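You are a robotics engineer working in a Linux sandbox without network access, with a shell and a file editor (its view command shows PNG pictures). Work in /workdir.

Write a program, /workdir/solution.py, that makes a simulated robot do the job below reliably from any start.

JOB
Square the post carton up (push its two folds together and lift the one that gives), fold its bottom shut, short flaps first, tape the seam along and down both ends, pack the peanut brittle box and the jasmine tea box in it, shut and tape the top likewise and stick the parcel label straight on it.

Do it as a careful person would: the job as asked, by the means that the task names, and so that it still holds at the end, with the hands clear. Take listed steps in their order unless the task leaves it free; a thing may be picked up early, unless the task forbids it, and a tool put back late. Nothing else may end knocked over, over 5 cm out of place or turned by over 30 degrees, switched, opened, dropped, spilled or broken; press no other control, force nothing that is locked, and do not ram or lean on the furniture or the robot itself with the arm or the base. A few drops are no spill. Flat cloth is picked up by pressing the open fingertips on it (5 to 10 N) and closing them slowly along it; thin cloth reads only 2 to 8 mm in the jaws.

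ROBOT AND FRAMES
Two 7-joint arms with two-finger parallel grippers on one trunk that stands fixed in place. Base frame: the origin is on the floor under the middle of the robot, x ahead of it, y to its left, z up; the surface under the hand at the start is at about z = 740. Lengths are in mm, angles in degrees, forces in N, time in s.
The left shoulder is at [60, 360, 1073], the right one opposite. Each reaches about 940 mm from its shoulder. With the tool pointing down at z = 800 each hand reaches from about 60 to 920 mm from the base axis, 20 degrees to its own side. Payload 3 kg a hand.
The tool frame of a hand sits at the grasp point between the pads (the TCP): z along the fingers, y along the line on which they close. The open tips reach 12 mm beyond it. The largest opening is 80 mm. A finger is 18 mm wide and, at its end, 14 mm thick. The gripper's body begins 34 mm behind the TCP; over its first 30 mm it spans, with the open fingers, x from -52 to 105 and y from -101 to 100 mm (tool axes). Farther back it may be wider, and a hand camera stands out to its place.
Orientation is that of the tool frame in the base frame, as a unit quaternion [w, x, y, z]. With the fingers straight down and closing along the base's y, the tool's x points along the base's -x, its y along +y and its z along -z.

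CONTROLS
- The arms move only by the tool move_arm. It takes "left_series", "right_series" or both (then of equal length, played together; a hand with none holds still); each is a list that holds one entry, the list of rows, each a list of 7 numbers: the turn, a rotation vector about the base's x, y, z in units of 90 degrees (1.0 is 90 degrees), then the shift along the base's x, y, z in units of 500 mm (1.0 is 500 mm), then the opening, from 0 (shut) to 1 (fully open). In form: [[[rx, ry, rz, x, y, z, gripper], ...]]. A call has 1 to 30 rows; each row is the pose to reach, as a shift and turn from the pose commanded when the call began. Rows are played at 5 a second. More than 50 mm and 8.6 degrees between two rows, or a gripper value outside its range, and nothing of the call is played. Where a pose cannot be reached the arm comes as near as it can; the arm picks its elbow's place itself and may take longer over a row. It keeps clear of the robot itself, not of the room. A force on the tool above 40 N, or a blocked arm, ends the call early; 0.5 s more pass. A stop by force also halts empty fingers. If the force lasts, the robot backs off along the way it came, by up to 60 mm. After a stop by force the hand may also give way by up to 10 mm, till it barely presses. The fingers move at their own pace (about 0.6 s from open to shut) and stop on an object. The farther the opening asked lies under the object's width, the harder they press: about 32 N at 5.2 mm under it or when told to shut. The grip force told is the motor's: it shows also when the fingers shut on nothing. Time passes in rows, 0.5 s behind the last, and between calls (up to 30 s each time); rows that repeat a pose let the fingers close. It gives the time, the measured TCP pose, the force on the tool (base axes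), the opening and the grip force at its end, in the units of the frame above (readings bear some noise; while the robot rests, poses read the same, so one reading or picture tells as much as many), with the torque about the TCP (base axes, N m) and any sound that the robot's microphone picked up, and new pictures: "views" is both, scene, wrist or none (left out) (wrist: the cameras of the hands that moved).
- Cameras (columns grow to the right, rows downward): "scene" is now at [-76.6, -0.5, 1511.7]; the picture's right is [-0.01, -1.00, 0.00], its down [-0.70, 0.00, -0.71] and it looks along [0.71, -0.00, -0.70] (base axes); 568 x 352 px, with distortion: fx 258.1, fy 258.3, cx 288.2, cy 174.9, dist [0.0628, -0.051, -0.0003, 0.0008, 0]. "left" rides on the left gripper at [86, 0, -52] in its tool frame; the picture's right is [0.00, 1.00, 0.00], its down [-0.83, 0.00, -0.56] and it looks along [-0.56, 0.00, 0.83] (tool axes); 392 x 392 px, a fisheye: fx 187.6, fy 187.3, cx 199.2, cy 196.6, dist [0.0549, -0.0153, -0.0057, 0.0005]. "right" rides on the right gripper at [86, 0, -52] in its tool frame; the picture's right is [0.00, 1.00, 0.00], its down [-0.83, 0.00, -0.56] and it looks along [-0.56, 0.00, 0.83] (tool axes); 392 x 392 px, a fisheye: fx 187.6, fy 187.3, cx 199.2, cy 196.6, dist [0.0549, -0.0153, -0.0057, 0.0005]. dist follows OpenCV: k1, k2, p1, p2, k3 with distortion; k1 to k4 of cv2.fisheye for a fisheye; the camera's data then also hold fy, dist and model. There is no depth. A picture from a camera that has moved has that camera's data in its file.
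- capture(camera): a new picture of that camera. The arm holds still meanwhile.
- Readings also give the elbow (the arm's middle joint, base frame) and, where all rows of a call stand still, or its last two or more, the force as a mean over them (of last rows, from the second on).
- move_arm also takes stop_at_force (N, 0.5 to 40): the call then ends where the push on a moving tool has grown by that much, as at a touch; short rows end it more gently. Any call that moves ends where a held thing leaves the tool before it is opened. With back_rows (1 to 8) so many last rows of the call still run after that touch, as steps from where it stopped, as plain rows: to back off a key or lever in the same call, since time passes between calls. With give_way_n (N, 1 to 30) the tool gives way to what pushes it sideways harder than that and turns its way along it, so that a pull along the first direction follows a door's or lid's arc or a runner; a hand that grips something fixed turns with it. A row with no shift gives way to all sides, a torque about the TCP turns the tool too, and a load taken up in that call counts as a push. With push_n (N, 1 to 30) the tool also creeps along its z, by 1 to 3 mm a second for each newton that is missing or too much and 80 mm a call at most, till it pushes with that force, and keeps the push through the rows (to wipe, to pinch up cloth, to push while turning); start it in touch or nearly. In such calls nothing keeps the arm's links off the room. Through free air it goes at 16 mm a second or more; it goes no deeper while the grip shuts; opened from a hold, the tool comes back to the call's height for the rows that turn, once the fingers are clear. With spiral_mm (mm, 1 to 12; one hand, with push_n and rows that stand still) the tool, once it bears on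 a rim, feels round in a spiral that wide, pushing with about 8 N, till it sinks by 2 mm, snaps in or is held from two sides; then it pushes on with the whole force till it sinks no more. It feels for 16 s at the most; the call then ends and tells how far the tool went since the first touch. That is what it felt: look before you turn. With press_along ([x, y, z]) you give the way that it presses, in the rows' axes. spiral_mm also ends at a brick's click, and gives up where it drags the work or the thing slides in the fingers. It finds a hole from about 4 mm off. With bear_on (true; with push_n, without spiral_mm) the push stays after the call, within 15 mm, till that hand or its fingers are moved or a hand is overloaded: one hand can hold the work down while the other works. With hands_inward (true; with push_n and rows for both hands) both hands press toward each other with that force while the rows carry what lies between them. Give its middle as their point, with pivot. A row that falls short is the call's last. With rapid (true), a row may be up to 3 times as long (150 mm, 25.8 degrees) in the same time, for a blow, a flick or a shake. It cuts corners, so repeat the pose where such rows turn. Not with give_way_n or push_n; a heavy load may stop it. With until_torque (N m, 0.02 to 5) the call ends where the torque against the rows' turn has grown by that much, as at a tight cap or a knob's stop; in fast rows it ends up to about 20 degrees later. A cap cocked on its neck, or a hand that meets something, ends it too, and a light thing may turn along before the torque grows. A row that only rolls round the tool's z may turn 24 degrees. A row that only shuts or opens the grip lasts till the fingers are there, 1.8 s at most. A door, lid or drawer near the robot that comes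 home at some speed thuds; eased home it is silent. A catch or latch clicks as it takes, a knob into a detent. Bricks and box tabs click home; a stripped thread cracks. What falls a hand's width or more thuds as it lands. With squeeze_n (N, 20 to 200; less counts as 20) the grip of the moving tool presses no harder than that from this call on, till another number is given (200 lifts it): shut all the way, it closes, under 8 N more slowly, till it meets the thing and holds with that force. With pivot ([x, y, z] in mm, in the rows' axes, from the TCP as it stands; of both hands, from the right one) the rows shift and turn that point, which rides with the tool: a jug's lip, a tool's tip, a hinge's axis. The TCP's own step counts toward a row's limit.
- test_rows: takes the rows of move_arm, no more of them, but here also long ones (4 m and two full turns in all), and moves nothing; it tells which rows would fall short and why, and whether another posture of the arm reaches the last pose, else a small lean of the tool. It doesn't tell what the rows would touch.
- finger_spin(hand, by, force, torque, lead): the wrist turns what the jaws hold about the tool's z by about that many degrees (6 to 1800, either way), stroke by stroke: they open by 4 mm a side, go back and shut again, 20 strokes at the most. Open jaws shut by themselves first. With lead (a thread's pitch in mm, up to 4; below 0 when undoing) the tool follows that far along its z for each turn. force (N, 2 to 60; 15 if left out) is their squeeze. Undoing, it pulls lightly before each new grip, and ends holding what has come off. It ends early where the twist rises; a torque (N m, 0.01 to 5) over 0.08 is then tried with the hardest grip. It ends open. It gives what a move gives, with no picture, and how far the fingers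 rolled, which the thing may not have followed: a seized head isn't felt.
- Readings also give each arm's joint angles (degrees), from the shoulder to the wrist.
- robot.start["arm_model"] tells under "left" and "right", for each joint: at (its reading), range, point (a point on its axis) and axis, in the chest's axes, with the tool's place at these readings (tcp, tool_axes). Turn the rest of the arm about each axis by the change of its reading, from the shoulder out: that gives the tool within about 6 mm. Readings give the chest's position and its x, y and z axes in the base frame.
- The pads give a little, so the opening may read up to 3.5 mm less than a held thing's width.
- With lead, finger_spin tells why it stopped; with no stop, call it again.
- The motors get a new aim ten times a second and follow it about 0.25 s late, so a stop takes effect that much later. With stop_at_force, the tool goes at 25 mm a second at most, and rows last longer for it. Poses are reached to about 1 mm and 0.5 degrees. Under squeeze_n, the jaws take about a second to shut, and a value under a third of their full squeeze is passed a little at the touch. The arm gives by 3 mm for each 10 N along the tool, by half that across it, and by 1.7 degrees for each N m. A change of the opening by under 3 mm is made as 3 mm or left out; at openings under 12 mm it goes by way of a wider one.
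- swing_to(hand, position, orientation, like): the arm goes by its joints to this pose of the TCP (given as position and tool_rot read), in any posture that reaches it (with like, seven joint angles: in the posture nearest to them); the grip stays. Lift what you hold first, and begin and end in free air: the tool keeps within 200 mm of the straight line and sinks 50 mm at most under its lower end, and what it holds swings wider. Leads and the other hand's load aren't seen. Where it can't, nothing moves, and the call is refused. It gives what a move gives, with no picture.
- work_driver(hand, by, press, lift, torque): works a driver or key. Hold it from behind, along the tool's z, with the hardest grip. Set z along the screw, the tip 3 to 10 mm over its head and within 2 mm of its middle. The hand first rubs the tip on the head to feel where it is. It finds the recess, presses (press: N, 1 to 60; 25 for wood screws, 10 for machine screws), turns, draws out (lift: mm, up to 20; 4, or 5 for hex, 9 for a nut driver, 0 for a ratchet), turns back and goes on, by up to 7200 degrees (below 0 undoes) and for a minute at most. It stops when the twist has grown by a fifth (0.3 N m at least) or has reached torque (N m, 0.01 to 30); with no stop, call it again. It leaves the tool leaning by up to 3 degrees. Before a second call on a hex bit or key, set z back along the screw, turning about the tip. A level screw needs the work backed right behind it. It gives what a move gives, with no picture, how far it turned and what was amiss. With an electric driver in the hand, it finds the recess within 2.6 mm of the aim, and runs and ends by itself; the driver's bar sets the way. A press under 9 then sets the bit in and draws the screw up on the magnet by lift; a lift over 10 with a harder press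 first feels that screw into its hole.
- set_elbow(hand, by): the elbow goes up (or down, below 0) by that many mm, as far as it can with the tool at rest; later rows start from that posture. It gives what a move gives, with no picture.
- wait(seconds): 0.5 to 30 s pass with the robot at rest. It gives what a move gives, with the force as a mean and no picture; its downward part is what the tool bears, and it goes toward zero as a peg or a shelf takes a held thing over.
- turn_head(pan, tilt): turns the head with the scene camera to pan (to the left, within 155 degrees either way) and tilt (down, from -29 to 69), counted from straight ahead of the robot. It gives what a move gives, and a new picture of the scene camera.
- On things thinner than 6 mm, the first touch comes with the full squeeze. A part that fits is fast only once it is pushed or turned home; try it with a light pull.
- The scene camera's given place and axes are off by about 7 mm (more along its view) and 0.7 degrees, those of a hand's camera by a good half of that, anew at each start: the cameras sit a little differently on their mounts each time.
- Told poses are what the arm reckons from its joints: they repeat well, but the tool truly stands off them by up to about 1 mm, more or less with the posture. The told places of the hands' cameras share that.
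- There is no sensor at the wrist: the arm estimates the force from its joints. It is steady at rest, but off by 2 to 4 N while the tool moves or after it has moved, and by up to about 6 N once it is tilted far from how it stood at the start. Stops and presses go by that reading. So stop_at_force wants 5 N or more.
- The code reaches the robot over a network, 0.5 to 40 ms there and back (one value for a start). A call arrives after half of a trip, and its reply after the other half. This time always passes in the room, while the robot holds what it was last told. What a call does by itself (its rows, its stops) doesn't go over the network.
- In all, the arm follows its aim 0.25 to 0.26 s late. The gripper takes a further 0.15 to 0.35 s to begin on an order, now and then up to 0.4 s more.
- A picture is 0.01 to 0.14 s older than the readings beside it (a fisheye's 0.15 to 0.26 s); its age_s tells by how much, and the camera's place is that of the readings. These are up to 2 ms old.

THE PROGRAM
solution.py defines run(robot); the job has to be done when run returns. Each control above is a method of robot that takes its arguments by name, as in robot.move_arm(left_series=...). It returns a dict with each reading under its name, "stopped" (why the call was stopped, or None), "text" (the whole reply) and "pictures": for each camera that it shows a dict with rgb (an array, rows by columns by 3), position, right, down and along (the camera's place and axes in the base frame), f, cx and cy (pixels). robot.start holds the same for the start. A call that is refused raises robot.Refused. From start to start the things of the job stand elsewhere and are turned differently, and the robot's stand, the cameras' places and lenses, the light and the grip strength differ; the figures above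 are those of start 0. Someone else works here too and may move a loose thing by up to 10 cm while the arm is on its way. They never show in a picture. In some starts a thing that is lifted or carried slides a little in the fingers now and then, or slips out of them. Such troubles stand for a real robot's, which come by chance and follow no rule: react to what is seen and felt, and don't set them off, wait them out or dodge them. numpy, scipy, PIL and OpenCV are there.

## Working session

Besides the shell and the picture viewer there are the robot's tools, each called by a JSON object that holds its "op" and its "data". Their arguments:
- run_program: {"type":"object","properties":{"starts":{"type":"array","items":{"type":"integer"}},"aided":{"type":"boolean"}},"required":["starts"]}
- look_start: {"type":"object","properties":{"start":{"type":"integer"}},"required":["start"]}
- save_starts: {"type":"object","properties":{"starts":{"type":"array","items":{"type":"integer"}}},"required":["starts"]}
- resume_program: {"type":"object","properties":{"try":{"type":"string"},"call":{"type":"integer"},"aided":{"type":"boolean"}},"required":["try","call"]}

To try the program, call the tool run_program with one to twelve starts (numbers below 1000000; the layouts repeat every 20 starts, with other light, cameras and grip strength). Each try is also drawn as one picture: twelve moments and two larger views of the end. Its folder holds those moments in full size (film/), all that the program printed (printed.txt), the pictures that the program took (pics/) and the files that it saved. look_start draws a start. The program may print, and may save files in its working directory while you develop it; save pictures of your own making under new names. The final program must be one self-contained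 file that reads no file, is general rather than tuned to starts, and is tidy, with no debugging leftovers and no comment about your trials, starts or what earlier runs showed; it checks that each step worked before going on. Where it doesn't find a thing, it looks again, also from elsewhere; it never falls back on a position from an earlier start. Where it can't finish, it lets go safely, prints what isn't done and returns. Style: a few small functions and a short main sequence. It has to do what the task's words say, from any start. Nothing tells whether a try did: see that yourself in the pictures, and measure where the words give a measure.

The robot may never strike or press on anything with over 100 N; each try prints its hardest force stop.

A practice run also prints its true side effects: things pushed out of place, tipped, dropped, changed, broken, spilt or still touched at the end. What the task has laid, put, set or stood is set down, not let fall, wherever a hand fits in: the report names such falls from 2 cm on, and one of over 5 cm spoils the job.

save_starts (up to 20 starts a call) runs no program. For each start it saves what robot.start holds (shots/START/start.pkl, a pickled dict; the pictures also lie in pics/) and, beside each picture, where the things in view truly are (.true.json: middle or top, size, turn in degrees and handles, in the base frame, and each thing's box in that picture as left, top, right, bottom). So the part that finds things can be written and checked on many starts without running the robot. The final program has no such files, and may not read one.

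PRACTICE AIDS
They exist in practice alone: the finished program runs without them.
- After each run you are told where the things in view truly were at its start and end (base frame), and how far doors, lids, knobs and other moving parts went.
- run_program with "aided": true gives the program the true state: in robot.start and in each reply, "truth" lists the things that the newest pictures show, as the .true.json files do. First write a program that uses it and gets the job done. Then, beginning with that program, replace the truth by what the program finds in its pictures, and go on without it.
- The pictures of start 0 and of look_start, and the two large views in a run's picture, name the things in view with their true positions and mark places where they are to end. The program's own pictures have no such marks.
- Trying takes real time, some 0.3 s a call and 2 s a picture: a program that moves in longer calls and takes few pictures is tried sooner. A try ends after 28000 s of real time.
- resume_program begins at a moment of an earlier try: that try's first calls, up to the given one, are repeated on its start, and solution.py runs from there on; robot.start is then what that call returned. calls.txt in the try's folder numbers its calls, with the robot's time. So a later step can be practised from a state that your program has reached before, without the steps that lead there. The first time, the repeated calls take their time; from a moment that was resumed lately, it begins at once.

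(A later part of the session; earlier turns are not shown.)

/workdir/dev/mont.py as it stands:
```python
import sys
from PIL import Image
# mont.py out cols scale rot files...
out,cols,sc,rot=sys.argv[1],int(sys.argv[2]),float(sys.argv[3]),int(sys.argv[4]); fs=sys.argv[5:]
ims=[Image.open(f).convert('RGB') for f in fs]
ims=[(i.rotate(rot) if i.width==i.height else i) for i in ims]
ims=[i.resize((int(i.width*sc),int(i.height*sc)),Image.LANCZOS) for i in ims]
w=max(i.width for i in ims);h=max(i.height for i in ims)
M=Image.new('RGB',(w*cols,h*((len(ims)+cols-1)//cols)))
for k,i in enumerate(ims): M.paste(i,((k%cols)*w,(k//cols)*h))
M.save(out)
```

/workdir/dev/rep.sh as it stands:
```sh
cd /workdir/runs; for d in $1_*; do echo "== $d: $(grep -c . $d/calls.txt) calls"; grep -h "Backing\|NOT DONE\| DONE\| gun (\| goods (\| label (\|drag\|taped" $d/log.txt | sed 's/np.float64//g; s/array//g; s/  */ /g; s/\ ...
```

{"op": "run_program", "data": {"starts": [21,26,29,30], "aided": true}}

```text
start 21: the program ran to its end; ended at 560 s after 273 calls; force stops 0; side effects: pc brittle broken; picture: runs/077_start21/film.png
truly, at the start (base frame, mm): post carton middle [507.0, -301.0, 742.0], turned -95.0 degrees; peanut brittle box middle [493.0, -20.0, 758.0], turned -157.0 degrees; post carton inside top [463.0, -297.0, 818.0], turned -95.0 degrees; jasmine tea box middle [443.0, 147.0, 760.0], turned -24.0 degrees; parcel label middle [639.0, 0.0, 815.0], turned -73.0 degrees; post carton back top flap middle [584.0, -458.0, 751.0], turned to 0.0 degrees (shut 90.0, open 0.0); post carton back wall middle [495.0, -450.0, 751.0], turned to 178.0 degrees (shut 90.0, open 0.0); post carton front top flap middle [596.0, -308.0, 742.0], turned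 to 0.0 degrees (shut 90.0, open 0.0); post carton left top flap middle [595.0, -273.0, 748.0], turned to 0.0 degrees (shut 90.0, open 0.0); post carton left wall middle [510.0, -266.0, 748.0], turned to 2.0 degrees (shut 90.0, open 0.0); post carton back bottom flap middle [407.0, -443.0, 751.0], turned to 0.0 degrees (shut 90.0, open 0.0); post carton front bottom flap middle [419.0, -294.0, 742.0], turned to 0.0 degrees (shut 90.0, open 0.0); post carton left bottom flap middle [426.0, -259.0, 748.0], turned to 0.0 degrees (shut 90.0, open 0.0); leaflet middle [825.0, -314.0, 873.0], turned -109.0 degrees; label feeder middle [664.0, 8.0, 777.0], turned -73.0 degrees; red tape gun middle [641.0, -651.0, 769.0], turned -6.0 degrees
truly, at the end (base frame, mm): post carton middle [575.0, -299.0, 866.0], turned 13.0 degrees; peanut brittle box middle [439.0, 41.0, 758.0], turned 159.0 degrees; post carton inside top [558.0, -224.0, 911.0], turned 13.0 degrees; jasmine tea box middle [443.0, 147.0, 760.0], turned -24.0 degrees; parcel label middle [639.0, 0.0, 815.0], turned -73.0 degrees; post carton left bottom flap middle [486.0, -241.0, 913.0], turned to 90.0 degrees (shut 90.0, open 0.0); post carton front bottom flap middle [567.0, -262.0, 917.0], turned to 90.2 degrees (shut 90.0, open 0.0); post carton left wall middle [449.0, -249.0, 866.0], turned to 89.8 degrees (shut 90.0, open 0.0)
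truly, parts that move: post carton back top flap turns from 90 (shut) to 0 (open) degrees: 0 at the start, -4.3 to 2.3 on the way, 0.6 at the end; post carton back wall turns from 90 (shut) to 0 (open) degrees: 178 at the start, 46.5 to 178 on the way, 90.2 at the end; post carton front top flap turns from 90 (shut) to 0 (open) degrees: 0 at the start, 0 to 3.1 on the way, 0.5 at the end; post carton left top flap turns from 90 (shut) to 0 (open) degrees: 0 at the start, 0 to 0 on the way, 0 at the end; post carton left wall turns from 90 (shut) to 0 (open) degrees: 2 at the start, 2 to 133.5 on the way, 89.8 at the end; post carton back bottom flap turns from 90 (shut) to 0 (open) degrees: 0 at the start, -2.2 to 90.3 on the way, 90.3 at the end; post carton front bottom flap turns from 90 (shut) to 0 (open) degrees: 0 at the start, -1.5 to 90.3 on the way, 90.2 at the end; post carton left bottom flap turns from 90 (shut) to 0 (open) degrees: 0 at the start, 0 to 121.2 on the way, 90 at the end
#199 Backing off: row 13 (row 13: the arm would meet the robot's body; short by 3.0 mm and 1.0 degrees)
#269 Backing off: the tape has not taken
#273 NOT DONE shut and tape the bottom

start 26: the program ran to its end; ended at 1105 s after 543 calls; force stops 0; side effects: none; picture: runs/077_start26/film.png
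truly, at the start (base frame, mm): post carton middle [653.0, -251.0, 742.0], turned -78.0 degrees; peanut brittle box middle [489.0, -53.0, 758.0], turned -86.0 degrees; post carton inside top [609.0, -260.0, 818.0], turned -78.0 degrees; jasmine tea box middle [535.0, 158.0, 760.0], turned -99.0 degrees; parcel label middle [639.0, 20.0, 815.0], turned -89.0 degrees; label feeder middle [665.0, 21.0, 777.0], turned -89.0 degrees; post carton back bottom flap middle [596.0, -416.0, 751.0], turned to 0.0 degrees (shut 90.0, open 0.0); post carton front bottom flap middle [566.0, -269.0, 742.0], turned to 0.0 degrees (shut 90.0, open 0.0); post carton left bottom flap middle [563.0, -234.0, 748.0], turned to 0.0 degrees (shut 90.0, open 0.0); post carton back wall middle [683.0, -398.0, 751.0], turned to 178.0 degrees (shut 90.0, open 0.0); post carton left wall middle [646.0, -217.0, 748.0], turned to 2.0 degrees (shut 90.0, open 0.0); post carton back top flap middle [770.0, -380.0, 751.0], turned to 0.0 degrees (shut 90.0, open 0.0); post carton front top flap middle [740.0, -233.0, 742.0], turned to 0.0 degrees (shut 90.0, open 0.0); post carton left top flap middle [729.0, -200.0, 748.0], turned to 0.0 degrees (shut 90.0, open 0.0)
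truly, at the end (base frame, mm): post carton middle [610.0, -316.0, 792.0], turned -174.0 degrees; parcel label middle [601.0, -210.0, 845.0], turned -83.0 degrees; post carton right top flap middle [528.0, -248.0, 839.0], turned to 89.8 degrees (shut 90.0, open 0.0)
truly, parts that move: post carton back bottom flap turns from 90 (shut) to 0 (open) degrees: 0 at the start, -2.1 to 90.3 on the way, 90 at the end; post carton front bottom flap turns from 90 (shut) to 0 (open) degrees: 0 at the start, -1.5 to 90.3 on the way, 90 at the end; post carton left bottom flap turns from 90 (shut) to 0 (open) degrees: 0 at the start, 0 to 119.4 on the way, 89.7 at the end; post carton back wall turns from 90 (shut) to 0 (open) degrees: 178 at the start, 46.9 to 178 on the way, 90.2 at the end; post carton left wall turns from 90 (shut) to 0 (open) degrees: 2 at the start, 2 to 133.1 on the way, 89.8 at the end; post carton back top flap turns from 90 (shut) to 0 (open) degrees: 0 at the start, -60.9 to 90.3 on the way, 90.1 at the end; post carton front top flap turns from 90 (shut) to 0 (open) degrees: 0 at the start, -62.8 to 90.3 on the way, 90.2 at the end; post carton left top flap turns from 90 (shut) to 0 (open) degrees: 0 at the start, -0.1 to 123.7 on the way, 89.8 at the end
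#543 DONE 1104.6

start 29: the program ran to its end; ended at 587 s after 289 calls; force stops 0; side effects: none; picture: runs/077_start29/film.png
truly, at the start (base frame, mm): post carton middle [569.0, -109.0, 742.0], turned -100.0 degrees; peanut brittle box middle [418.0, 150.0, 758.0], turned 177.0 degrees; post carton inside top [525.0, -101.0, 818.0], turned -100.0 degrees; jasmine tea box middle [503.0, 292.0, 760.0], turned -157.0 degrees; parcel label middle [584.0, 135.0, 815.0], turned -94.0 degrees; post carton back top flap middle [630.0, -273.0, 751.0], turned to 0.0 degrees (shut 90.0, open 0.0); post carton back wall middle [542.0, -257.0, 751.0], turned to 178.0 degrees (shut 90.0, open 0.0); post carton back bottom flap middle [455.0, -241.0, 751.0], turned to 0.0 degrees (shut 90.0, open 0.0); post carton front top flap middle [656.0, -125.0, 742.0], turned to 0.0 degrees (shut 90.0, open 0.0); leaflet middle [824.0, -150.0, 873.0], turned -92.0 degrees; post carton left top flap middle [659.0, -90.0, 748.0], turned to 0.0 degrees (shut 90.0, open 0.0); post carton left wall middle [575.0, -75.0, 748.0], turned to 2.0 degrees (shut 90.0, open 0.0); red tape gun middle [499.0, -435.0, 769.0], turned -6.0 degrees; post carton front bottom flap middle [482.0, -93.0, 742.0], turned to 0.0 degrees (shut 90.0, open 0.0); post carton left bottom flap middle [492.0, -59.0, 748.0], turned to 0.0 degrees (shut 90.0, open 0.0); label feeder middle [610.0, 133.0, 777.0], turned -94.0 degrees
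truly, at the end (base frame, mm): post carton middle [545.0, -291.0, 866.0], turned 5.0 degrees; peanut brittle box middle [418.0, 150.0, 758.0], turned 177.0 degrees; post carton inside top [539.0, -215.0, 911.0], turned 5.0 degrees; jasmine tea box middle [503.0, 292.0, 760.0], turned -157.0 degrees; parcel label middle [584.0, 135.0, 815.0], turned -94.0 degrees; red tape gun middle [501.0, -605.0, 769.0], turned -6.0 degrees; post carton front bottom flap middle [542.0, -253.0, 917.0], turned to 90.1 degrees (shut 90.0, open 0.0); post carton left bottom flap middle [465.0, -221.0, 913.0], turned to 90.0 degrees (shut 90.0, open 0.0); post carton left wall middle [427.0, -224.0, 866.0], turned to 89.8 degrees (shut 90.0, open 0.0)
truly, parts that move: post carton back top flap turns from 90 (shut) to 0 (open) degrees: 0 at the start, -1.4 to 2.1 on the way, 1 at the end; post carton back wall turns from 90 (shut) to 0 (open) degrees: 178 at the start, 47.6 to 178 on the way, 90.2 at the end; post carton back bottom flap turns from 90 (shut) to 0 (open) degrees: 0 at the start, -2.1 to 90.3 on the way, 90.3 at the end; post carton front top flap turns from 90 (shut) to 0 (open) degrees: 0 at the start, 0 to 2.9 on the way, 1 at the end; post carton left top flap turns from 90 (shut) to 0 (open) degrees: 0 at the start, 0 to 0 on the way, 0 at the end; post carton left wall turns from 90 (shut) to 0 (open) degrees: 2 at the start, 2 to 132.4 on the way, 89.8 at the end; post carton front bottom flap turns from 90 (shut) to 0 (open) degrees: 0 at the start, -1.5 to 90.3 on the way, 90.1 at the end; post carton left bottom flap turns from 90 (shut) to 0 (open) degrees: 0 at the start, 0 to 121.5 on the way, 90 at the end
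#225 Backing off: the tape has not taken
#285 Backing off: the tape has not taken
#289 NOT DONE shut and tape the bottom

start 30: the program ran to its end; ended at 1248 s after 619 calls; force stops 0; side effects: none; picture: runs/077_start30/film.png
truly, at the start (base frame, mm): post carton middle [528.0, -133.0, 742.0], turned -62.0 degrees; peanut brittle box middle [540.0, 50.0, 758.0], turned 6.0 degrees; post carton inside top [489.0, -154.0, 818.0], turned -62.0 degrees; jasmine tea box middle [542.0, 150.0, 760.0], turned 55.0 degrees; parcel label middle [688.0, 23.0, 815.0], turned -94.0 degrees; post carton back wall middle [599.0, -265.0, 751.0], turned to 178.0 degrees (shut 90.0, open 0.0); post carton back top flap middle [677.0, -222.0, 751.0], turned to 0.0 degrees (shut 90.0, open 0.0); post carton back bottom flap middle [521.0, -307.0, 751.0], turned to 0.0 degrees (shut 90.0, open 0.0); post carton front top flap middle [606.0, -91.0, 742.0], turned to 0.0 degrees (shut 90.0, open 0.0); post carton front bottom flap middle [450.0, -175.0, 742.0], turned to 0.0 degrees (shut 90.0, open 0.0); post carton left wall middle [511.0, -102.0, 748.0], turned to 2.0 degrees (shut 90.0, open 0.0); post carton left top flap middle [586.0, -62.0, 748.0], turned to 0.0 degrees (shut 90.0, open 0.0); post carton left bottom flap middle [437.0, -142.0, 748.0], turned to 0.0 degrees (shut 90.0, open 0.0); leaflet middle [932.0, -218.0, 873.0], turned -84.0 degrees; label feeder middle [713.0, 21.0, 777.0], turned -94.0 degrees; red tape gun middle [613.0, -559.0, 769.0], turned 0.0 degrees
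truly, at the end (base frame, mm): post carton middle [609.0, -311.0, 792.0], turned -175.0 degrees; parcel label middle [601.0, -204.0, 845.0], turned -84.0 degrees; red tape gun middle [614.0, -559.0, 769.0], turned 0.0 degrees
truly, parts that move: post carton back wall turns from 90 (shut) to 0 (open) degrees: 178 at the start, 46.8 to 178 on the way, 90.2 at the end; post carton back top flap turns from 90 (shut) to 0 (open) degrees: 0 at the start, -62 to 90.3 on the way, 90.2 at the end; post carton back bottom flap turns from 90 (shut) to 0 (open) degrees: 0 at the start, -2.1 to 90.3 on the way, 90 at the end; post carton front top flap turns from 90 (shut) to 0 (open) degrees: 0 at the start, -62.4 to 90.3 on the way, 90.2 at the end; post carton front bottom flap turns from 90 (shut) to 0 (open) degrees: 0 at the start, -1.5 to 90.3 on the way, 90 at the end; post carton left wall turns from 90 (shut) to 0 (open) degrees: 2 at the start, 2 to 133.2 on the way, 89.8 at the end; post carton left top flap turns from 90 (shut) to 0 (open) degrees: 0 at the start, 0 to 124.6 on the way, 89.8 at the end; post carton left bottom flap turns from 90 (shut) to 0 (open) degrees: 0 at the start, -0.1 to 121.1 on the way, 89.7 at the end
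#212 Backing off: stopped in row 4 (right hand): the held thing left the tool; the commanded pose is now the measured one
#484 Backing off: stopped in row 7 (right hand): the held thing left the tool; the commanded pose is now the measured one
#619 DONE 1248.4
```

```bash
cd /workdir/runs; sh ../dev/rep.sh 077; awk '$1>=38 && $1<=54' 077_start21/joints.txt | sed 's/ R \[.*\] w[0-9.]* / /' | cut -c1-150; awk '$1>=192 && $1<=204' 077_start21/joints.txt | sed 's/L .* R / /' | cut -c1-130; grep "see yellow" 077_start21/log.txt; awk '$1>=42 && $1<=53' 073_start21/joints.txt | sed 's/ R \[.*\] w[0-9.]* / /' | cut -c1-150
```

```text
== 077_start21: 273 calls
#42 drag pea [-53.3 59.4 0. ] -45.0 [ 0. 0. 773.] [ 0. -1.] 20;#48 goods (([ 0.8, 0.1, 15.3]), 0) 45.3 20.0;#185 gun (([-31.6, 17.8, -0.4]), 1) 22.0 21.6;#199 Backing off: row 13 (row 13: the arm would meet the robot's body; short by 3.0 mm and 1.0 degrees);#234 gun (([-32.2, 17.1, 0.1]), 1) 22.0 22.4;#253 gun (([-33.6, 17.6, 0.4]), 90) 22.1 22.2;#269 taped 1.0 0.0;#269 Backing off: the tape has not taken;#273 NOT DONE shut and tape the bottom;
== 077_start26: 543 calls
#37 drag pea [159.2 227.2 0. ] 0.0 [ 0. 0. 773.] [-0. -1.] 13.5;#43 goods (([-5.6, -0. , 14.2]), 0) 46.8 18.6;#195 gun (([-31.3, 17.3, 1.3]), 0) 21.8 40.3;#214 gun (([-31.5, 17.4, 0.1]), 90) 21.8 39.6;#230 taped 0.9 1.0;#292 goods (([-5.5, 0.5, 16.3]), 0) 46.8 18.6;#296 goods (([-5.9, 0.3, 16.2]), 0) 46.8 17.8;#319 goods (([-9.9, -0.5, 16.4]), 0) 46.3 18.5;#323 goods (([-9.2, 0.8, 16.4]), 0) 46.3 19.3;#437 gun (([-30.5, 17.5, 1. ]), 0) 21.8 40.2;#456 gun (([-30.8, 16.8, 1.2]), 90) 22.1 40.3;#472 taped 1.0 1.0;#509 label ((2.6), (30.5), (0.8));#543 DONE 1104.6;
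== 077_start29: 289 calls
#190 gun (([-32.7, 17.6, 1.1]), 1) 21.8 21.0;#209 gun (([-34.6, 17.1, 0.3]), 90) 22.2 20.7;#225 taped 0.7 0.0;#225 Backing off: the tape has not taken;#250 gun (([-32.7, 17.1, -0.2]), 0) 21.8 21.6;#269 gun (([-34.1, 17.3, 0.3]), 90) 21.8 20.7;#285 taped 0.8 0.0;#285 Backing off: the tape has not taken;#289 NOT DONE shut and tape the bottom;
== 077_start30: 619 calls
#35 drag pea [140. 155.2 0. ] 0.0 [-32.8 -3.6 773. ] [ 0. -1.] 17.2;#41 goods (([-33.5, 0.1, 15.7]), 0) 48.6 16.6;#191 gun (([-32.1, 17.4, -1.1]), 0) 21.8 27.2;#210 gun (([-33. , 17.5, -0.2]), 92) 22.1 27.1;#212 Backing off: stopped in row 4 (right hand): the held thing left the tool; the commanded pose is now the measured one;#243 gun (([-31.8, 17.5, 1.6]), 3) 21.8 27.3;#262 gun (([-32.4, 17.5, 3.3]), 95) 22.1 26.8;#278 taped 1.0 1.0;#341 goods (([-8.2, -0.1, 15. ]), 0) 48.6 14.9;#345 goods (([-8. , -0. , 15.1]), 0) 48.6 14.8;#368 goods (([-11.4, -0.3, 16.8]), 0) 46.7 16.1;#372 goods (([-11.6, -0.1, 17.5]), 0) 46.7 16.2;#484 Backing off: stopped in row 7 (right hand): the held thing left the tool; the commanded pose is now the measured one;#513 gun (([-31.8, 17.3, 0. ]), 0) 21.8 27.1;#532 gun (([-33.4, 17.1, 0.1]), 90) 22.1 26.7;#548 taped 1.0 1.0;#585 label ((2.8), (30.1), (0.4));#619 DONE 1248.4;
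38 move_arm L [1, -43, 2, 150, 2, 73, 3] [379, 330, 1120] F[0, 0, 0] w80.0  
40 swing_to L [35, 2, 5, 125, 0, 54, 0] [461, 10, 1005] F[0, 0, 0] w80.0  
41 move_arm L [35, 2, 5, 125, 0, 54, 0] [460, 10, 1005] F[0, 0, 0] w80.0  
43 move_arm L [35, 2, 5, 125, 0, 54, 0] [460, 9, 1005] F[0, 0, 0] w72.0  
44 swing_to L [38, 10, 3, 118, 0, 52, 65] [493, -19, 990] F[0, 1, 0] w72.0  
45 move_arm L [41, 29, 0, 121, 0, 29, 64] [493, -18, 807] F[1, 0, 0] w72.0  
46 move_arm L [41, 34, 0, 120, 0, 25, 64] [492, -19, 772] F[1, -1, 0] w72.0  
47 move_arm L [41, 33, 0, 120, 0, 26, 64] [492, -18, 773] F[0, 0, 0] w45.3  
49 move_arm L [33, 12, 6, 138, -3, 29, 20] [440, 40, 862] F[2, 0, 0] w45.3  
50 move_arm L [34, 23, 4, 136, -6, 19, 23] [439, 40, 787] F[0, 1, 0] w45.3  
51 move_arm L [34, 26, 4, 136, -6, 17, 23] [439, 40, 773] F[1, 0, 0] w45.3 stopped in row 7 (left hand): the force on the tool changed  
52 move_arm L [34, 26, 4, 136, -6, 17, 23] [439, 40, 773] F[1, 0, 0] w72.3  
53 move_arm L [32, 1, 8, 137, 0, 41, 19] [439, 40, 945] F[1, 0, -1] w72.3  
54 move_arm L [32, -10, 7, 140, 1, 51, -1] [404, 70, 1005] F[2, -1, 0] w80.0  
192 move_arm  [-18, 4, 8, 131, 79, 98, 14] [536, -228, 1097] F[1, 0, 9] w22.1  
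193 swing_to  [-18, 4, 8, 131, 79, 98, 14] [536, -228, 1097] F[3, -1, 9] w22.1  
194 move_arm  [-18, 4, 8, 131, 79, 98, 14] [536, -228, 1097] F[2, 0, 8] w22.1  
195 move_arm  [-18, 4, 8, 131, 79, 98, 14] [536, -228, 1097] F[2, 0, 8] w22.1  
196 move_arm  [-18, 4, 8, 131, 79, 98, 14] [535, -228, 1097] F[2, 0, 7] w22.1  
197 move_arm  [-20, -13, 4, 156, 74, 102, -7] [392, -235, 1074] F[3, 0, 7] w22.6  
198 move_arm  [-25, -28, 1, 170, 68, 106, -15] [301, -240, 1063] F[3, 0, 4] w22.6  
199 move_arm  [-49, -34, 23, 173, 69, 118, -24] [275, -241, 1055] F[2, -1, 0] w22.0  
200 wait  [-49, -34, 23, 173, 69, 118, -24] [275, -241, 1055] F[2, -1, -1] w22.0  
201 swing_to  [-30, 17, 1, 106, 0, 57, -21] [607, -663, 1000] F[0, 0, -3] w22.0  
202 move_arm  [-29, 38, 0, 108, 0, 32, -23] [607, -664, 783] F[2, 2, 0] w22.0  
203 move_arm  [-29, 40, 0, 108, 0, 31, -23] [607, -664, 769] F[2, 2, 0] w22.0 stopped in row 7 (right hand): the force on the tool
204 move_arm  [-29, 40, 0, 108, 0, 31, -23] [607, -664, 770] F[1, 1, 1] w50.0  
#32   see yellow radi [495.2 -20.1  24. ] 1.00 [ 493.  -20. -157.]
#42   see yellow fish [493.3 -19.4  23.5] 0.99 [ 493.  -20. -157.]
#55   see yellow fish [441.2  41.6 158.1] 1.00 [439.  41. 159.]
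43 move_arm L [37, 2, 4, 125, 0, 54, 0] [459, 10, 1005] F[0, 0, 0] w72.0  
44 swing_to L [39, 10, 1, 118, 0, 51, 65] [493, -19, 989] F[0, 0, 0] w72.0  
45 move_arm L [41, 29, 0, 121, 1, 29, 64] [493, -19, 808] F[0, 0, 0] w72.0  
46 move_arm L [41, 34, 0, 119, 1, 26, 64] [494, -19, 773] F[0, 0, 0] w72.0  
47 move_arm L [42, 33, -1, 120, 1, 25, 64] [494, -19, 774] F[0, 0, 3] w45.5  
49 move_arm L [32, 13, 6, 135, -2, 30, 19] [455, 40, 862] F[1, 0, 0] w45.5  
50 move_arm L [33, 25, 4, 134, -4, 20, 21] [455, 40, 787] F[1, 0, 0] w45.5  
51 move_arm L [34, 27, 4, 133, -5, 19, 21] [455, 39, 773] F[0, 0, 0] w45.5 stopped in row 7 (left hand): the force on the tool changed  
52 move_arm L [34, 27, 4, 133, -5, 19, 21] [455, 39, 773] F[0, 0, 0] w71.5  
53 move_arm L [31, 3, 7, 134, 0, 41, 17] [455, 40, 944] F[0, 0, 0] w71.5  
```

```bash
cd /workdir/runs; f() { ls $1/pics/*right.png | tail -$2; }; python3 ../dev/mont.py /tmp/m.png 4 1 0 $(f 077_start21 2) $(f 077_start29 2);  awk '$1>=192 && $1<=226' 077_start29/joints.txt | sed 's/L .* R / /' | cut -c1-130; awk '$1>=246 && $1<=254' 077_start21/joints.txt | sed 's/L .* R / /' | cut -c1-130; grep "see card" 077_start21/log.txt | tail -5
```

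```text
192 move_arm  [-18, 32, 15, 101, 77, 91, 38] [678, -205, 1041] F[-1, 0, -4] w21.8  
193 move_arm  [-19, 28, 15, 106, 77, 92, 34] [657, -207, 1042] F[6, 0, -3] w22.2  
194 move_arm  [-22, 13, 16, 118, 79, 95, 25] [598, -211, 1103] F[2, 0, 3] w22.2  
195 move_arm  [-23, 8, 15, 126, 79, 97, 15] [556, -214, 1098] F[1, 1, 4] w22.2  
196 move_arm  [-23, 8, 15, 126, 79, 97, 15] [556, -214, 1098] F[0, 0, 5] w22.2  
197 move_arm  [-23, 8, 15, 126, 79, 97, 15] [556, -214, 1098] F[0, 1, 5] w22.2  
198 swing_to  [-23, 8, 15, 126, 79, 97, 15] [556, -214, 1098] F[0, 0, 4] w22.2  
199 move_arm  [-23, 8, 15, 126, 79, 97, 15] [556, -214, 1098] F[0, 0, 4] w22.2  
200 move_arm  [-23, 8, 15, 126, 79, 97, 15] [556, -214, 1098] F[0, 0, 4] w22.2  
201 move_arm  [-23, 8, 15, 126, 79, 97, 15] [555, -214, 1098] F[0, 0, 4] w22.2  
202 move_arm  [-25, -10, 11, 152, 76, 102, -7] [412, -226, 1075] F[1, 0, 2] w22.6  
203 move_arm  [-29, -24, 9, 166, 71, 107, -15] [321, -233, 1065] F[1, 0, -1] w22.6  
204 move_arm  [-29, -21, 7, 170, 67, 105, -29] [293, -235, 1030] F[-4, 0, -2] w22.6  
205 move_arm  [-28, -9, 7, 169, 66, 99, -38] [293, -235, 981] F[-3, -1, -3] w23.0  
206 move_arm  [-26, -11, 9, 163, 70, 102, -11] [336, -232, 1019] F[-7, -1, -2] w23.0  
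207 move_arm  [-27, -16, 7, 168, 68, 103, -12] [308, -234, 1018] F[1, 0, -3] w23.0  
208 move_arm  [-36, -5, -2, 148, 52, 114, 3] [356, -371, 1059] F[-1, 2, -5] w22.2  
210 move_arm  [-32, -4, 0, 138, 0, 46, -26] [464, -618, 980] F[-2, 1, -3] w21.8  
211 move_arm  [-35, 22, 2, 139, -2, 17, -24] [464, -618, 784] F[-1, 0, -2] w21.8  
212 move_arm  [-35, 25, 2, 139, -2, 15, -24] [464, -618, 769] F[0, -1, -2] w21.8 stopped in row 7 (right hand): the force on the t
213 move_arm  [-35, 25, 1, 139, -3, 15, -24] [464, -618, 769] F[-1, 0, 0] w49.9  
214 move_arm  [-35, 25, 2, 139, -3, 15, -24] [465, -618, 768] F[-1, -1, 0] w49.9  
215 move_arm  [-35, 25, 2, 139, -3, 15, -24] [465, -618, 769] F[-1, 0, 0] w49.9  
216 swing_to  [-35, 25, 2, 139, -3, 15, -24] [465, -618, 769] F[0, 0, 0] w49.9  
217 move_arm  [-35, -8, 2, 135, 0, 53, -26] [464, -618, 1029] F[0, 0, 0] w49.9  
218 move_arm  [-35, -8, 2, 135, 0, 53, -26] [464, -618, 1029] F[-1, 0, 0] w80.0  
219 swing_to  [-5, -12, 6, 123, 22, 70, 78] [543, -286, 1132] F[0, 0, 0] w80.0  
220 move_arm  [-5, -12, 6, 124, 22, 70, 78] [543, -286, 1131] F[0, -1, 0] w80.0  
223 swing_to  [13, -39, 9, 164, 6, 56, -5] [345, -243, 1005] F[0, 0, 1] w80.0  
224 move_arm  [13, -38, 8, 163, 6, 56, -5] [346, -243, 1005] F[0, 0, 0] w80.0  
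226 wait  [13, -38, 8, 163, 6, 56, -5] [346, -243, 1005] F[0, 0, 1] w80.0  
246 move_arm  [-26, 0, 10, 140, 66, 107, -7] [436, -252, 1074] F[4, 0, 7] w22.7  
247 move_arm  [-29, -11, 6, 154, 59, 111, -18] [346, -273, 1065] F[3, -2, 6] w22.4  
248 move_arm  [-29, -9, 4, 158, 55, 109, -31] [319, -279, 1030] F[0, -1, 1] w22.8  
249 move_arm  [-29, 0, 4, 157, 54, 103, -38] [319, -279, 982] F[0, -2, 2] w22.9  
250 move_arm  [-27, -1, 6, 152, 59, 106, -11] [361, -269, 1019] F[0, -1, 2] w22.9  
251 move_arm  [-28, -5, 4, 156, 56, 107, -13] [333, -276, 1018] F[3, -2, 0] w22.9  
252 move_arm  [-34, 7, -2, 132, 48, 119, 3] [401, -404, 1059] F[3, -1, 0] w22.1  
254 move_arm  [-29, 18, 0, 108, 0, 53, -21] [607, -662, 980] F[0, 1, -2] w22.0  
#175   see card fish [ 518.4 -228.9    3.1   90.    87.7   88.6   88.6   86.3] 0.94 [[518.0, -230.0, 3.0], 90, 90, 90, 90]
#214   see card fish [ 559.  -224.2   13.2   89.7   86.1   86.3   88.6   84.7] 0.90 [[558.0, -226.0, 13.0], 90, 90, 90, 90]
#216   see card fish [ 558.2 -224.    13.1   89.8   83.6   85.8   85.4   81.9] 0.88 [[558.0, -226.0, 13.0], 90, 90, 90, 90]
#224   see card fish [ 558.6 -224.2   13.1   89.8   89.2   90.    89.    87.4] 0.83 [[558.0, -226.0, 13.0], 90, 90, 90, 90]
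#265   see card fish [ 558.1 -223.    13.2   89.8   89.1   90.    86.5   84.3] 0.83 [[558.0, -224.0, 13.0], 90, 90, 90, 90]
```

View /tmp/m.png

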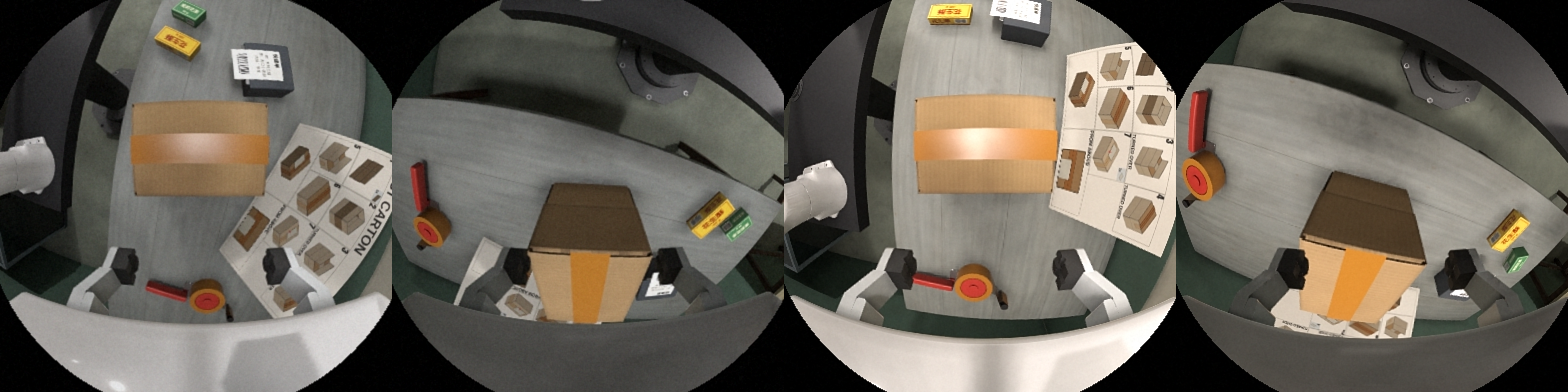

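```bash
cd /workdir/runs; t() { echo == $1; awk -v a=$2 '$1>a && $1<=a+18' $1/joints.txt | sed 's/L .* R / /; s/move_arm//; s/\[[-0-9, ]*,[-0-9, ]*,[-0-9, ]*,[-0-9, ]*\] \[/[/' | sed -n '2,5p;12,17p' | tr -d '\n'; echo; }; t 077_start26 195; t 077_start30 243; t 073_start20 205; t 073_start37 237; t 077_start29 190; t 077_start29 250; t 077_start21 234; grep -h "see card" 077_start29/log.txt | tail -6 | cut -c1-120; ls ../dev ../pics | tr '\n' ' '
```

```text
== 077_start26
197   [723, -224, 1043] F[-1, 2, -2] w21.8  198   [702, -227, 1043] F[5, 3, -2] w21.8  199   [642, -232, 1103] F[-1, 3, 2] w21.8  200   [600, -237, 1098] F[0, 3, 5] w21.8  207   [458, -251, 1076] F[0, 3, 6] w21.8  208   [367, -260, 1066] F[-2, 3, 3] w21.8  209   [337, -262, 1030] F[-7, 2, -2] w21.8  210   [337, -262, 981] F[-7, 2, -2] w22.1  211   [382, -258, 1018] F[-6, 2, -2] w22.1  212   [352, -261, 1018] F[-1, 2, -3] w22.1  
== 077_start30
245   [723, -222, 1042] F[-3, 0, -3] w21.8  246   [702, -224, 1043] F[2, 0, -3] w22.1  247   [642, -230, 1103] F[-1, 0, 2] w22.1  248   [601, -235, 1097] F[-2, 2, 3] w22.1  255   [459, -251, 1075] F[0, 2, 4] w22.4  256   [367, -261, 1064] F[-3, 0, 0] w22.4  257   [339, -264, 1030] F[-7, 0, -4] w22.4  258   [339, -265, 981] F[-7, 0, -3] w22.4  259   [381, -259, 1019] F[-11, 0, 0] w22.4  260   [353, -263, 1018] F[-2, 0, -5] w22.4  
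== 073_start20
207   [738, -225, 1051] F[0, -3, -5] w22.0  208   [717, -228, 1051] F[9, -3, -5] w22.0  209   [656, -232, 1112] F[3, -2, 4] w22.0  210   [613, -236, 1106] F[4, -2, 6] w22.0  217   [468, -249, 1083] F[4, -2, 6] w22.0  218   [376, -258, 1072] F[4, -2, 3] w22.0  219   [345, -260, 1034] F[-7, -3, -4] w22.0  220   [346, -260, 985] F[-6, -3, -2] w22.0  221   [392, -256, 1025] F[-7, -4, -1] w22.0  222   [364, -259, 1025] F[2, -4, -3] w22.0  
== 073_start37
239   [711, -227, 1051] F[0, 0, -2] w21.8  240   [691, -229, 1053] F[9, 0, -2] w21.8  241   [628, -234, 1110] F[2, 0, 2] w21.8  242   [586, -239, 1105] F[3, 0, 5] w21.8  249   [441, -251, 1083] F[2, -1, 7] w21.8  250   [349, -259, 1071] F[1, -2, 3] w21.8  251   [319, -262, 1035] F[-7, -1, -2] w22.0  252   [319, -261, 987] F[-5, 0, -1] w22.0  253   [365, -258, 1025] F[-5, 0, -2] w22.0  254   [337, -261, 1025] F[2, -1, -3] w22.0  
== 077_start29
192   [678, -205, 1041] F[-1, 0, -4] w21.8  193   [657, -207, 1042] F[6, 0, -3] w22.2  194   [598, -211, 1103] F[2, 0, 3] w22.2  195   [556, -214, 1098] F[1, 1, 4] w22.2  202   [412, -226, 1075] F[1, 0, 2] w22.6  203   [321, -233, 1065] F[1, 0, -1] w22.6  204   [293, -235, 1030] F[-4, 0, -2] w22.6  205   [293, -235, 981] F[-3, -1, -3] w23.0  206   [336, -232, 1019] F[-7, -1, -2] w23.0  207   [308, -234, 1018] F[1, 0, -3] w23.0  
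== 077_start29
252   [678, -203, 1041] F[0, 0, -6] w21.8  253   [656, -206, 1042] F[4, 0, -5] w22.2  254   [598, -209, 1103] F[2, 0, 3] w22.2  255   [555, -213, 1097] F[1, -1, 2] w22.2  262   [412, -224, 1074] F[0, 0, 1] w22.6  263   [321, -232, 1064] F[0, 0, 0] w22.6  264   [293, -234, 1030] F[-4, 0, -3] w23.0  265   [293, -234, 981] F[-4, 0, -2] w23.0  266   [336, -230, 1018] F[-6, 0, -1] w23.0  267   [307, -233, 1017] F[0, 0, -6] w23.0  
== 077_start21
236   [696, -192, 1043] F[2, -1, 1] w22.0  237   [675, -197, 1043] F[8, -1, 0] w22.3  238   [617, -210, 1103] F[4, -1, 10] w22.0  239   [576, -220, 1098] F[3, -2, 10] w22.0  246   [436, -252, 1074] F[4, 0, 7] w22.7  247   [346, -273, 1065] F[3, -2, 6] w22.4  248   [319, -279, 1030] F[0, -1, 1] w22.8  249   [319, -279, 982] F[0, -2, 2] w22.9  250   [361, -269, 1019] F[0, -1, 2] w22.9  251   [333, -276, 1018] F[3, -2, 0] w22.9  
#172   see card fish [ 537.6 -216.     4.7   89.5   37.8   42.7   94.4   96.7] 0.94 [[538.0, -216.0, 5.0], 38, 43, 87, 8
#180   see card fish [ 537.8 -216.6    4.6   90.1   87.1   89.    88.4   87.6] 0.94 [[539.0, -217.0, 5.0], 90, 90, 90, 9
#221   see card fish [ 537.8 -214.5    4.6   90.1   88.3   89.1   87.    85.4] 0.86 [[539.0, -215.0, 5.0], 90, 90, 90, 9
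#232   see card fish [ 538.1 -214.9    4.6   90.1   86.5   87.9   85.3   83.9] 0.84 [[539.0, -215.0, 5.0], 90, 90, 90, 9
#240   see card fish [ 537.9 -214.7    4.6   90.2   87.9   88.9   89.5   89.1] 0.82 [[539.0, -215.0, 5.0], 90, 90, 90, 9
#281   see card fish [ 537.7 -214.1    4.9   89.8   88.1   89.6   87.4   85.9] 0.88 [[539.0, -215.0, 5.0], 90, 90, 90, 9
../dev: all.sh c1.py c2.py c3.py c4.py c4b.py c5.py c6.py c7.py c8.py cam.py crop.py dry.py dry2.py ev.py fl.py k1.py k2.py k3.py k4.py k5.py k6.py k7.py k8.py kin.py lay.py lib0.py lib1.py mont.py p1.py rep.sh sg.py sq.py src_ctx6 sub.py sv.py sw.py t1.py t2.py t3.py t4.py t5.py t6.py tp.py v.py world.py z1.py z2.py z3.py  ../pics: a.png m.png m1.png m2.png 
```

```bash
cd /workdir/runs; awk '/STEP 4/,/Backing/' 077_start21/log.txt | cut -c1-130; grep -h work 077_start21/log.txt 077_start29/log.txt; awk '/STEP 4/,/Backing/' 077_start29/log.txt | cut -c1-130; awk '$1>=150 && $1<=176' 077_start21/joints.txt | sed 's/move_arm//; s/\[[-0-9, ]*,[-0-9, ]*,[-0-9, ]*,[-0-9, ]*\] \[/[/g' | cut -c1-110
```

```text
#98 STEP 4 stand it bottom up
#100   see card fish [ 549.1 -304.9    0.5   83. ] 0.83 [[506.0, -306.0, -90.0]]
#115   see card fish [ 529.  -228.6    6.8   83.8    0.9   -0.8   -0.6   -0.1] 0.99 [[521.0, -231.0, 7.0], 0, 0, 0, 0]
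#115 STEP 5 shut and tape the bottom
#117   see card fish [ 529.3 -228.3    6.9   83.4    1.3   -0.9   -0.7   -0. ] 0.97 [[521.0, -231.0, 7.0], 0, 0, 0, 0]
#124   see card fish [ 525.7 -229.4    5.3   87.2    0.2   -1.    49.9    0. ] 0.99 [[522.0, -231.0, 5.0], 0, -2, 48, 0]
#131   see card fish [ 528.8 -230.1    5.2   87.5   -0.7   -1.7   50.    52.8] 0.96 [[526.0, -232.0, 5.0], -1, -1, 48, 47]
#138   see card fish [ 530.3 -229.7    4.6   87.4   -0.6   -1.6   69.8   51.9] 0.96 [[527.0, -232.0, 4.0], -1, -2, 65, 47]
#145   see card fish [ 529.5 -230.3    4.7   87.5   -0.6   -1.8   69.5   68.9] 0.96 [[527.0, -232.0, 4.0], -1, -2, 65, 66]
#147   see card fish [ 530.3 -230.4    4.6   87.4   -0.8   -1.5   69.5   69.1] 0.94 [[527.0, -232.0, 4.0], -1, -2, 65, 66]
#160   see card fish [ 520.4 -229.7    3.8   88.    39.9   -0.5   97.    93.1] 0.93 [[518.0, -230.0, 4.0], 44, -1, 84, 89]
#167   see card fish [ 517.3 -228.9    3.4   90.2   35.5   42.6   96.7   95.6] 0.91 [[518.0, -230.0, 3.0], 39, 43, 87, 86]
#175   see card fish [ 518.4 -228.9    3.1   90.    87.7   88.6   88.6   86.3] 0.94 [[518.0, -230.0, 3.0], 90, 90, 90, 90]
#179   see gun fish [ 641.7 -650.2   -6.4] 0.83 [ 641. -651.   -6.]
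#185 gun (array([-31.6,  17.8,  -0.4]), 1) 22.0 21.6
#199 Backing off: row 13 (row 13: the arm would meet the robot's body; short by 3.0 mm and 1.0 degrees)
#39 work (array([ 545., -230.,    0.]), 7)
#42 work (array([ 535., -220.,    0.]), 7)
#89 STEP 4 stand it bottom up
#91   see card fish [ 579.3 -274.3   -0.1   83.3] 0.93 [[537.0, -270.0, -90.0]]
#106   see card fish [ 514.4 -221.3    6.8   82.1    0.6   -0.3   -0.6    0.4] 1.00 [[505.0, -223.0, 7.0], 0, 0, 0, 0]
#106 STEP 5 shut and tape the bottom
#108   see card fish [ 514.  -221.7    6.9   82.     0.7   -0.2   -0.7    0. ] 0.96 [[505.0, -223.0, 7.0], 0, 0, 0, 0]
#115   see card fish [ 512.8 -220.3    5.1   86.8   -0.1   -1.1   50.1    0.5] 0.96 [[509.0, -221.0, 5.0], 0, -2, 48, 0]
#122   see card fish [ 512.3 -221.8    4.7   87.1   -0.    -1.8   55.7   51. ] 0.99 [[510.0, -222.0, 5.0], 0, -1, 48, 47]
#129   see card fish [ 514.9 -222.     4.3   87.2   -0.5   -1.7   71.9   50.3] 0.99 [[512.0, -222.0, 4.0], 0, -1, 65, 47]
#136   see card fish [ 512.8 -221.5    4.2   87.1   -0.4   -1.6   70.5   67.9] 0.99 [[511.0, -222.0, 4.0], -1, -1, 65, 65]
#138   see card fish [ 513.  -221.7    4.1   87.3   -0.5   -1.7   70.4   67.6] 0.99 [[511.0, -222.0, 4.0], -1, -1, 65, 65]
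#152   see card fish [ 534.3 -219.9    6.7   87.2    0.2   -1.8   71.    67.4] 0.98 [[532.0, -220.0, 7.0], 0, -1, 65, 65]
#165   see card fish [ 539.7 -217.3    4.9   87.5   42.9   -0.9   92.3   97.2] 0.98 [[537.0, -217.0, 5.0], 44, -1, 84, 89]
#172   see card fish [ 537.6 -216.     4.7   89.5   37.8   42.7   94.4   96.7] 0.94 [[538.0, -216.0, 5.0], 38, 43, 87, 86]
#180   see card fish [ 537.8 -216.6    4.6   90.1   87.1   89.    88.4   87.6] 0.94 [[539.0, -217.0, 5.0], 90, 90, 90, 90]
#184   see gun fish [ 499.2 -606.2   -6.6] 0.91 [ 499. -606.   -6.]
#190 gun (array([-32.7,  17.6,   1.1]), 1) 21.8 21.0
#209 gun (array([-34.6,  17.1,   0.3]), 90) 22.2 20.7
#221   see card fish [ 537.8 -214.5    4.6   90.1   88.3   89.1   87.    85.4] 0.86 [[539.0, -215.0, 5.0], 90, 90, 90, 90]
#225 taped 0.75 0.0
#225 Backing off: the tape has not taken
150  L [377, -72, 1071] F[0, 3, -1] w79.8 R [529, -220, 1057] F[1, 1, 2] w80.0  
151  L [377, -72, 1071] F[0, 2, -1] w79.8 R [530, -220, 968] F[2, 2, 1] w80.0  
152  L [377, -72, 1071] F[1, 1, -1] w79.8 R [529, -221, 928] F[3, 0, 3] w79.5  
153  L [386, -162, 1010] F[0, 2, -1] w79.8 R [529, -221, 928] F[2, 2, 2] w79.9  
154  L [385, -162, 1002] F[0, 1, 0] w79.8 R [529, -221, 929] F[1, 1, 2] w80.0 stopped in row 6 (left hand): th
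155  L [389, -212, 986] F[0, 3, 6] w80.0 R [529, -221, 929] F[1, 1, 3] w80.0  
156  L [389, -212, 986] F[0, 3, 5] w79.9 R [529, -222, 1087] F[1, 0, 1] w80.0  
157  L [392, -242, 928] F[0, 0, 4] w79.8 R [529, -221, 1087] F[2, 0, 1] w80.0  
158  L [374, -41, 1111] F[0, 1, -1] w79.8 R [529, -222, 1086] F[3, 0, 1] w80.0  
159  L [375, -41, 1111] F[0, 1, -2] w79.8 R [536, -300, 1131] F[2, 0, 1] w80.0  
161  L [375, -40, 1111] F[0, 2, -2] w79.8 R [525, -310, 1052] F[3, 1, 1] w80.0  
162  L [375, -40, 1111] F[0, 1, -1] w79.8 R [526, -311, 1014] F[2, 1, 1] w80.0  
163  L [375, -40, 1111] F[0, 2, 0] w79.8 R [526, -311, 1005] F[3, 0, 0] w80.0 stopped in row 6 (right hand): t
164  L [375, -40, 1111] F[-1, 2, -1] w79.8 R [520, -232, 937] F[2, 0, 6] w80.0  
165  L [375, -40, 1111] F[-1, 2, 0] w79.8 R [522, -272, 1074] F[0, 1, 2] w80.0  
166  L [375, -41, 1111] F[0, 0, 0] w79.8 R [524, -299, 1132] F[2, 1, 1] w80.0  
168  L [375, -41, 1111] F[0, 0, 0] w75.8 R [524, -299, 1132] F[3, 1, 1] w80.0  
169 swing_to L [369, -237, 1063] F[2, 0, 2] w75.8 R [524, -299, 1132] F[2, 1, 1] w80.0  
170  L [428, -234, 1013] F[3, 0, 3] w75.8 R [524, -299, 1132] F[1, 2, 3] w80.0  
171  L [429, -234, 988] F[2, 1, 2] w75.8 R [524, -299, 1132] F[1, 2, 2] w80.0  
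172  L [428, -235, 933] F[3, 0, 15] w39.6 R [524, -299, 1132] F[1, 2, 2] w80.0  
173  L [428, -235, 933] F[2, -1, 20] w39.5 R [524, -299, 1132] F[1, 2, 2] w80.0  
174  L [427, -235, 933] F[1, 0, 22] w39.5 R [521, -298, 1132] F[1, 0, 2] w80.0  
176  L [427, -235, 933] F[2, 0, 23] w39.5 R [520, -298, 1132] F[1, 1, 2] w50.0  
```

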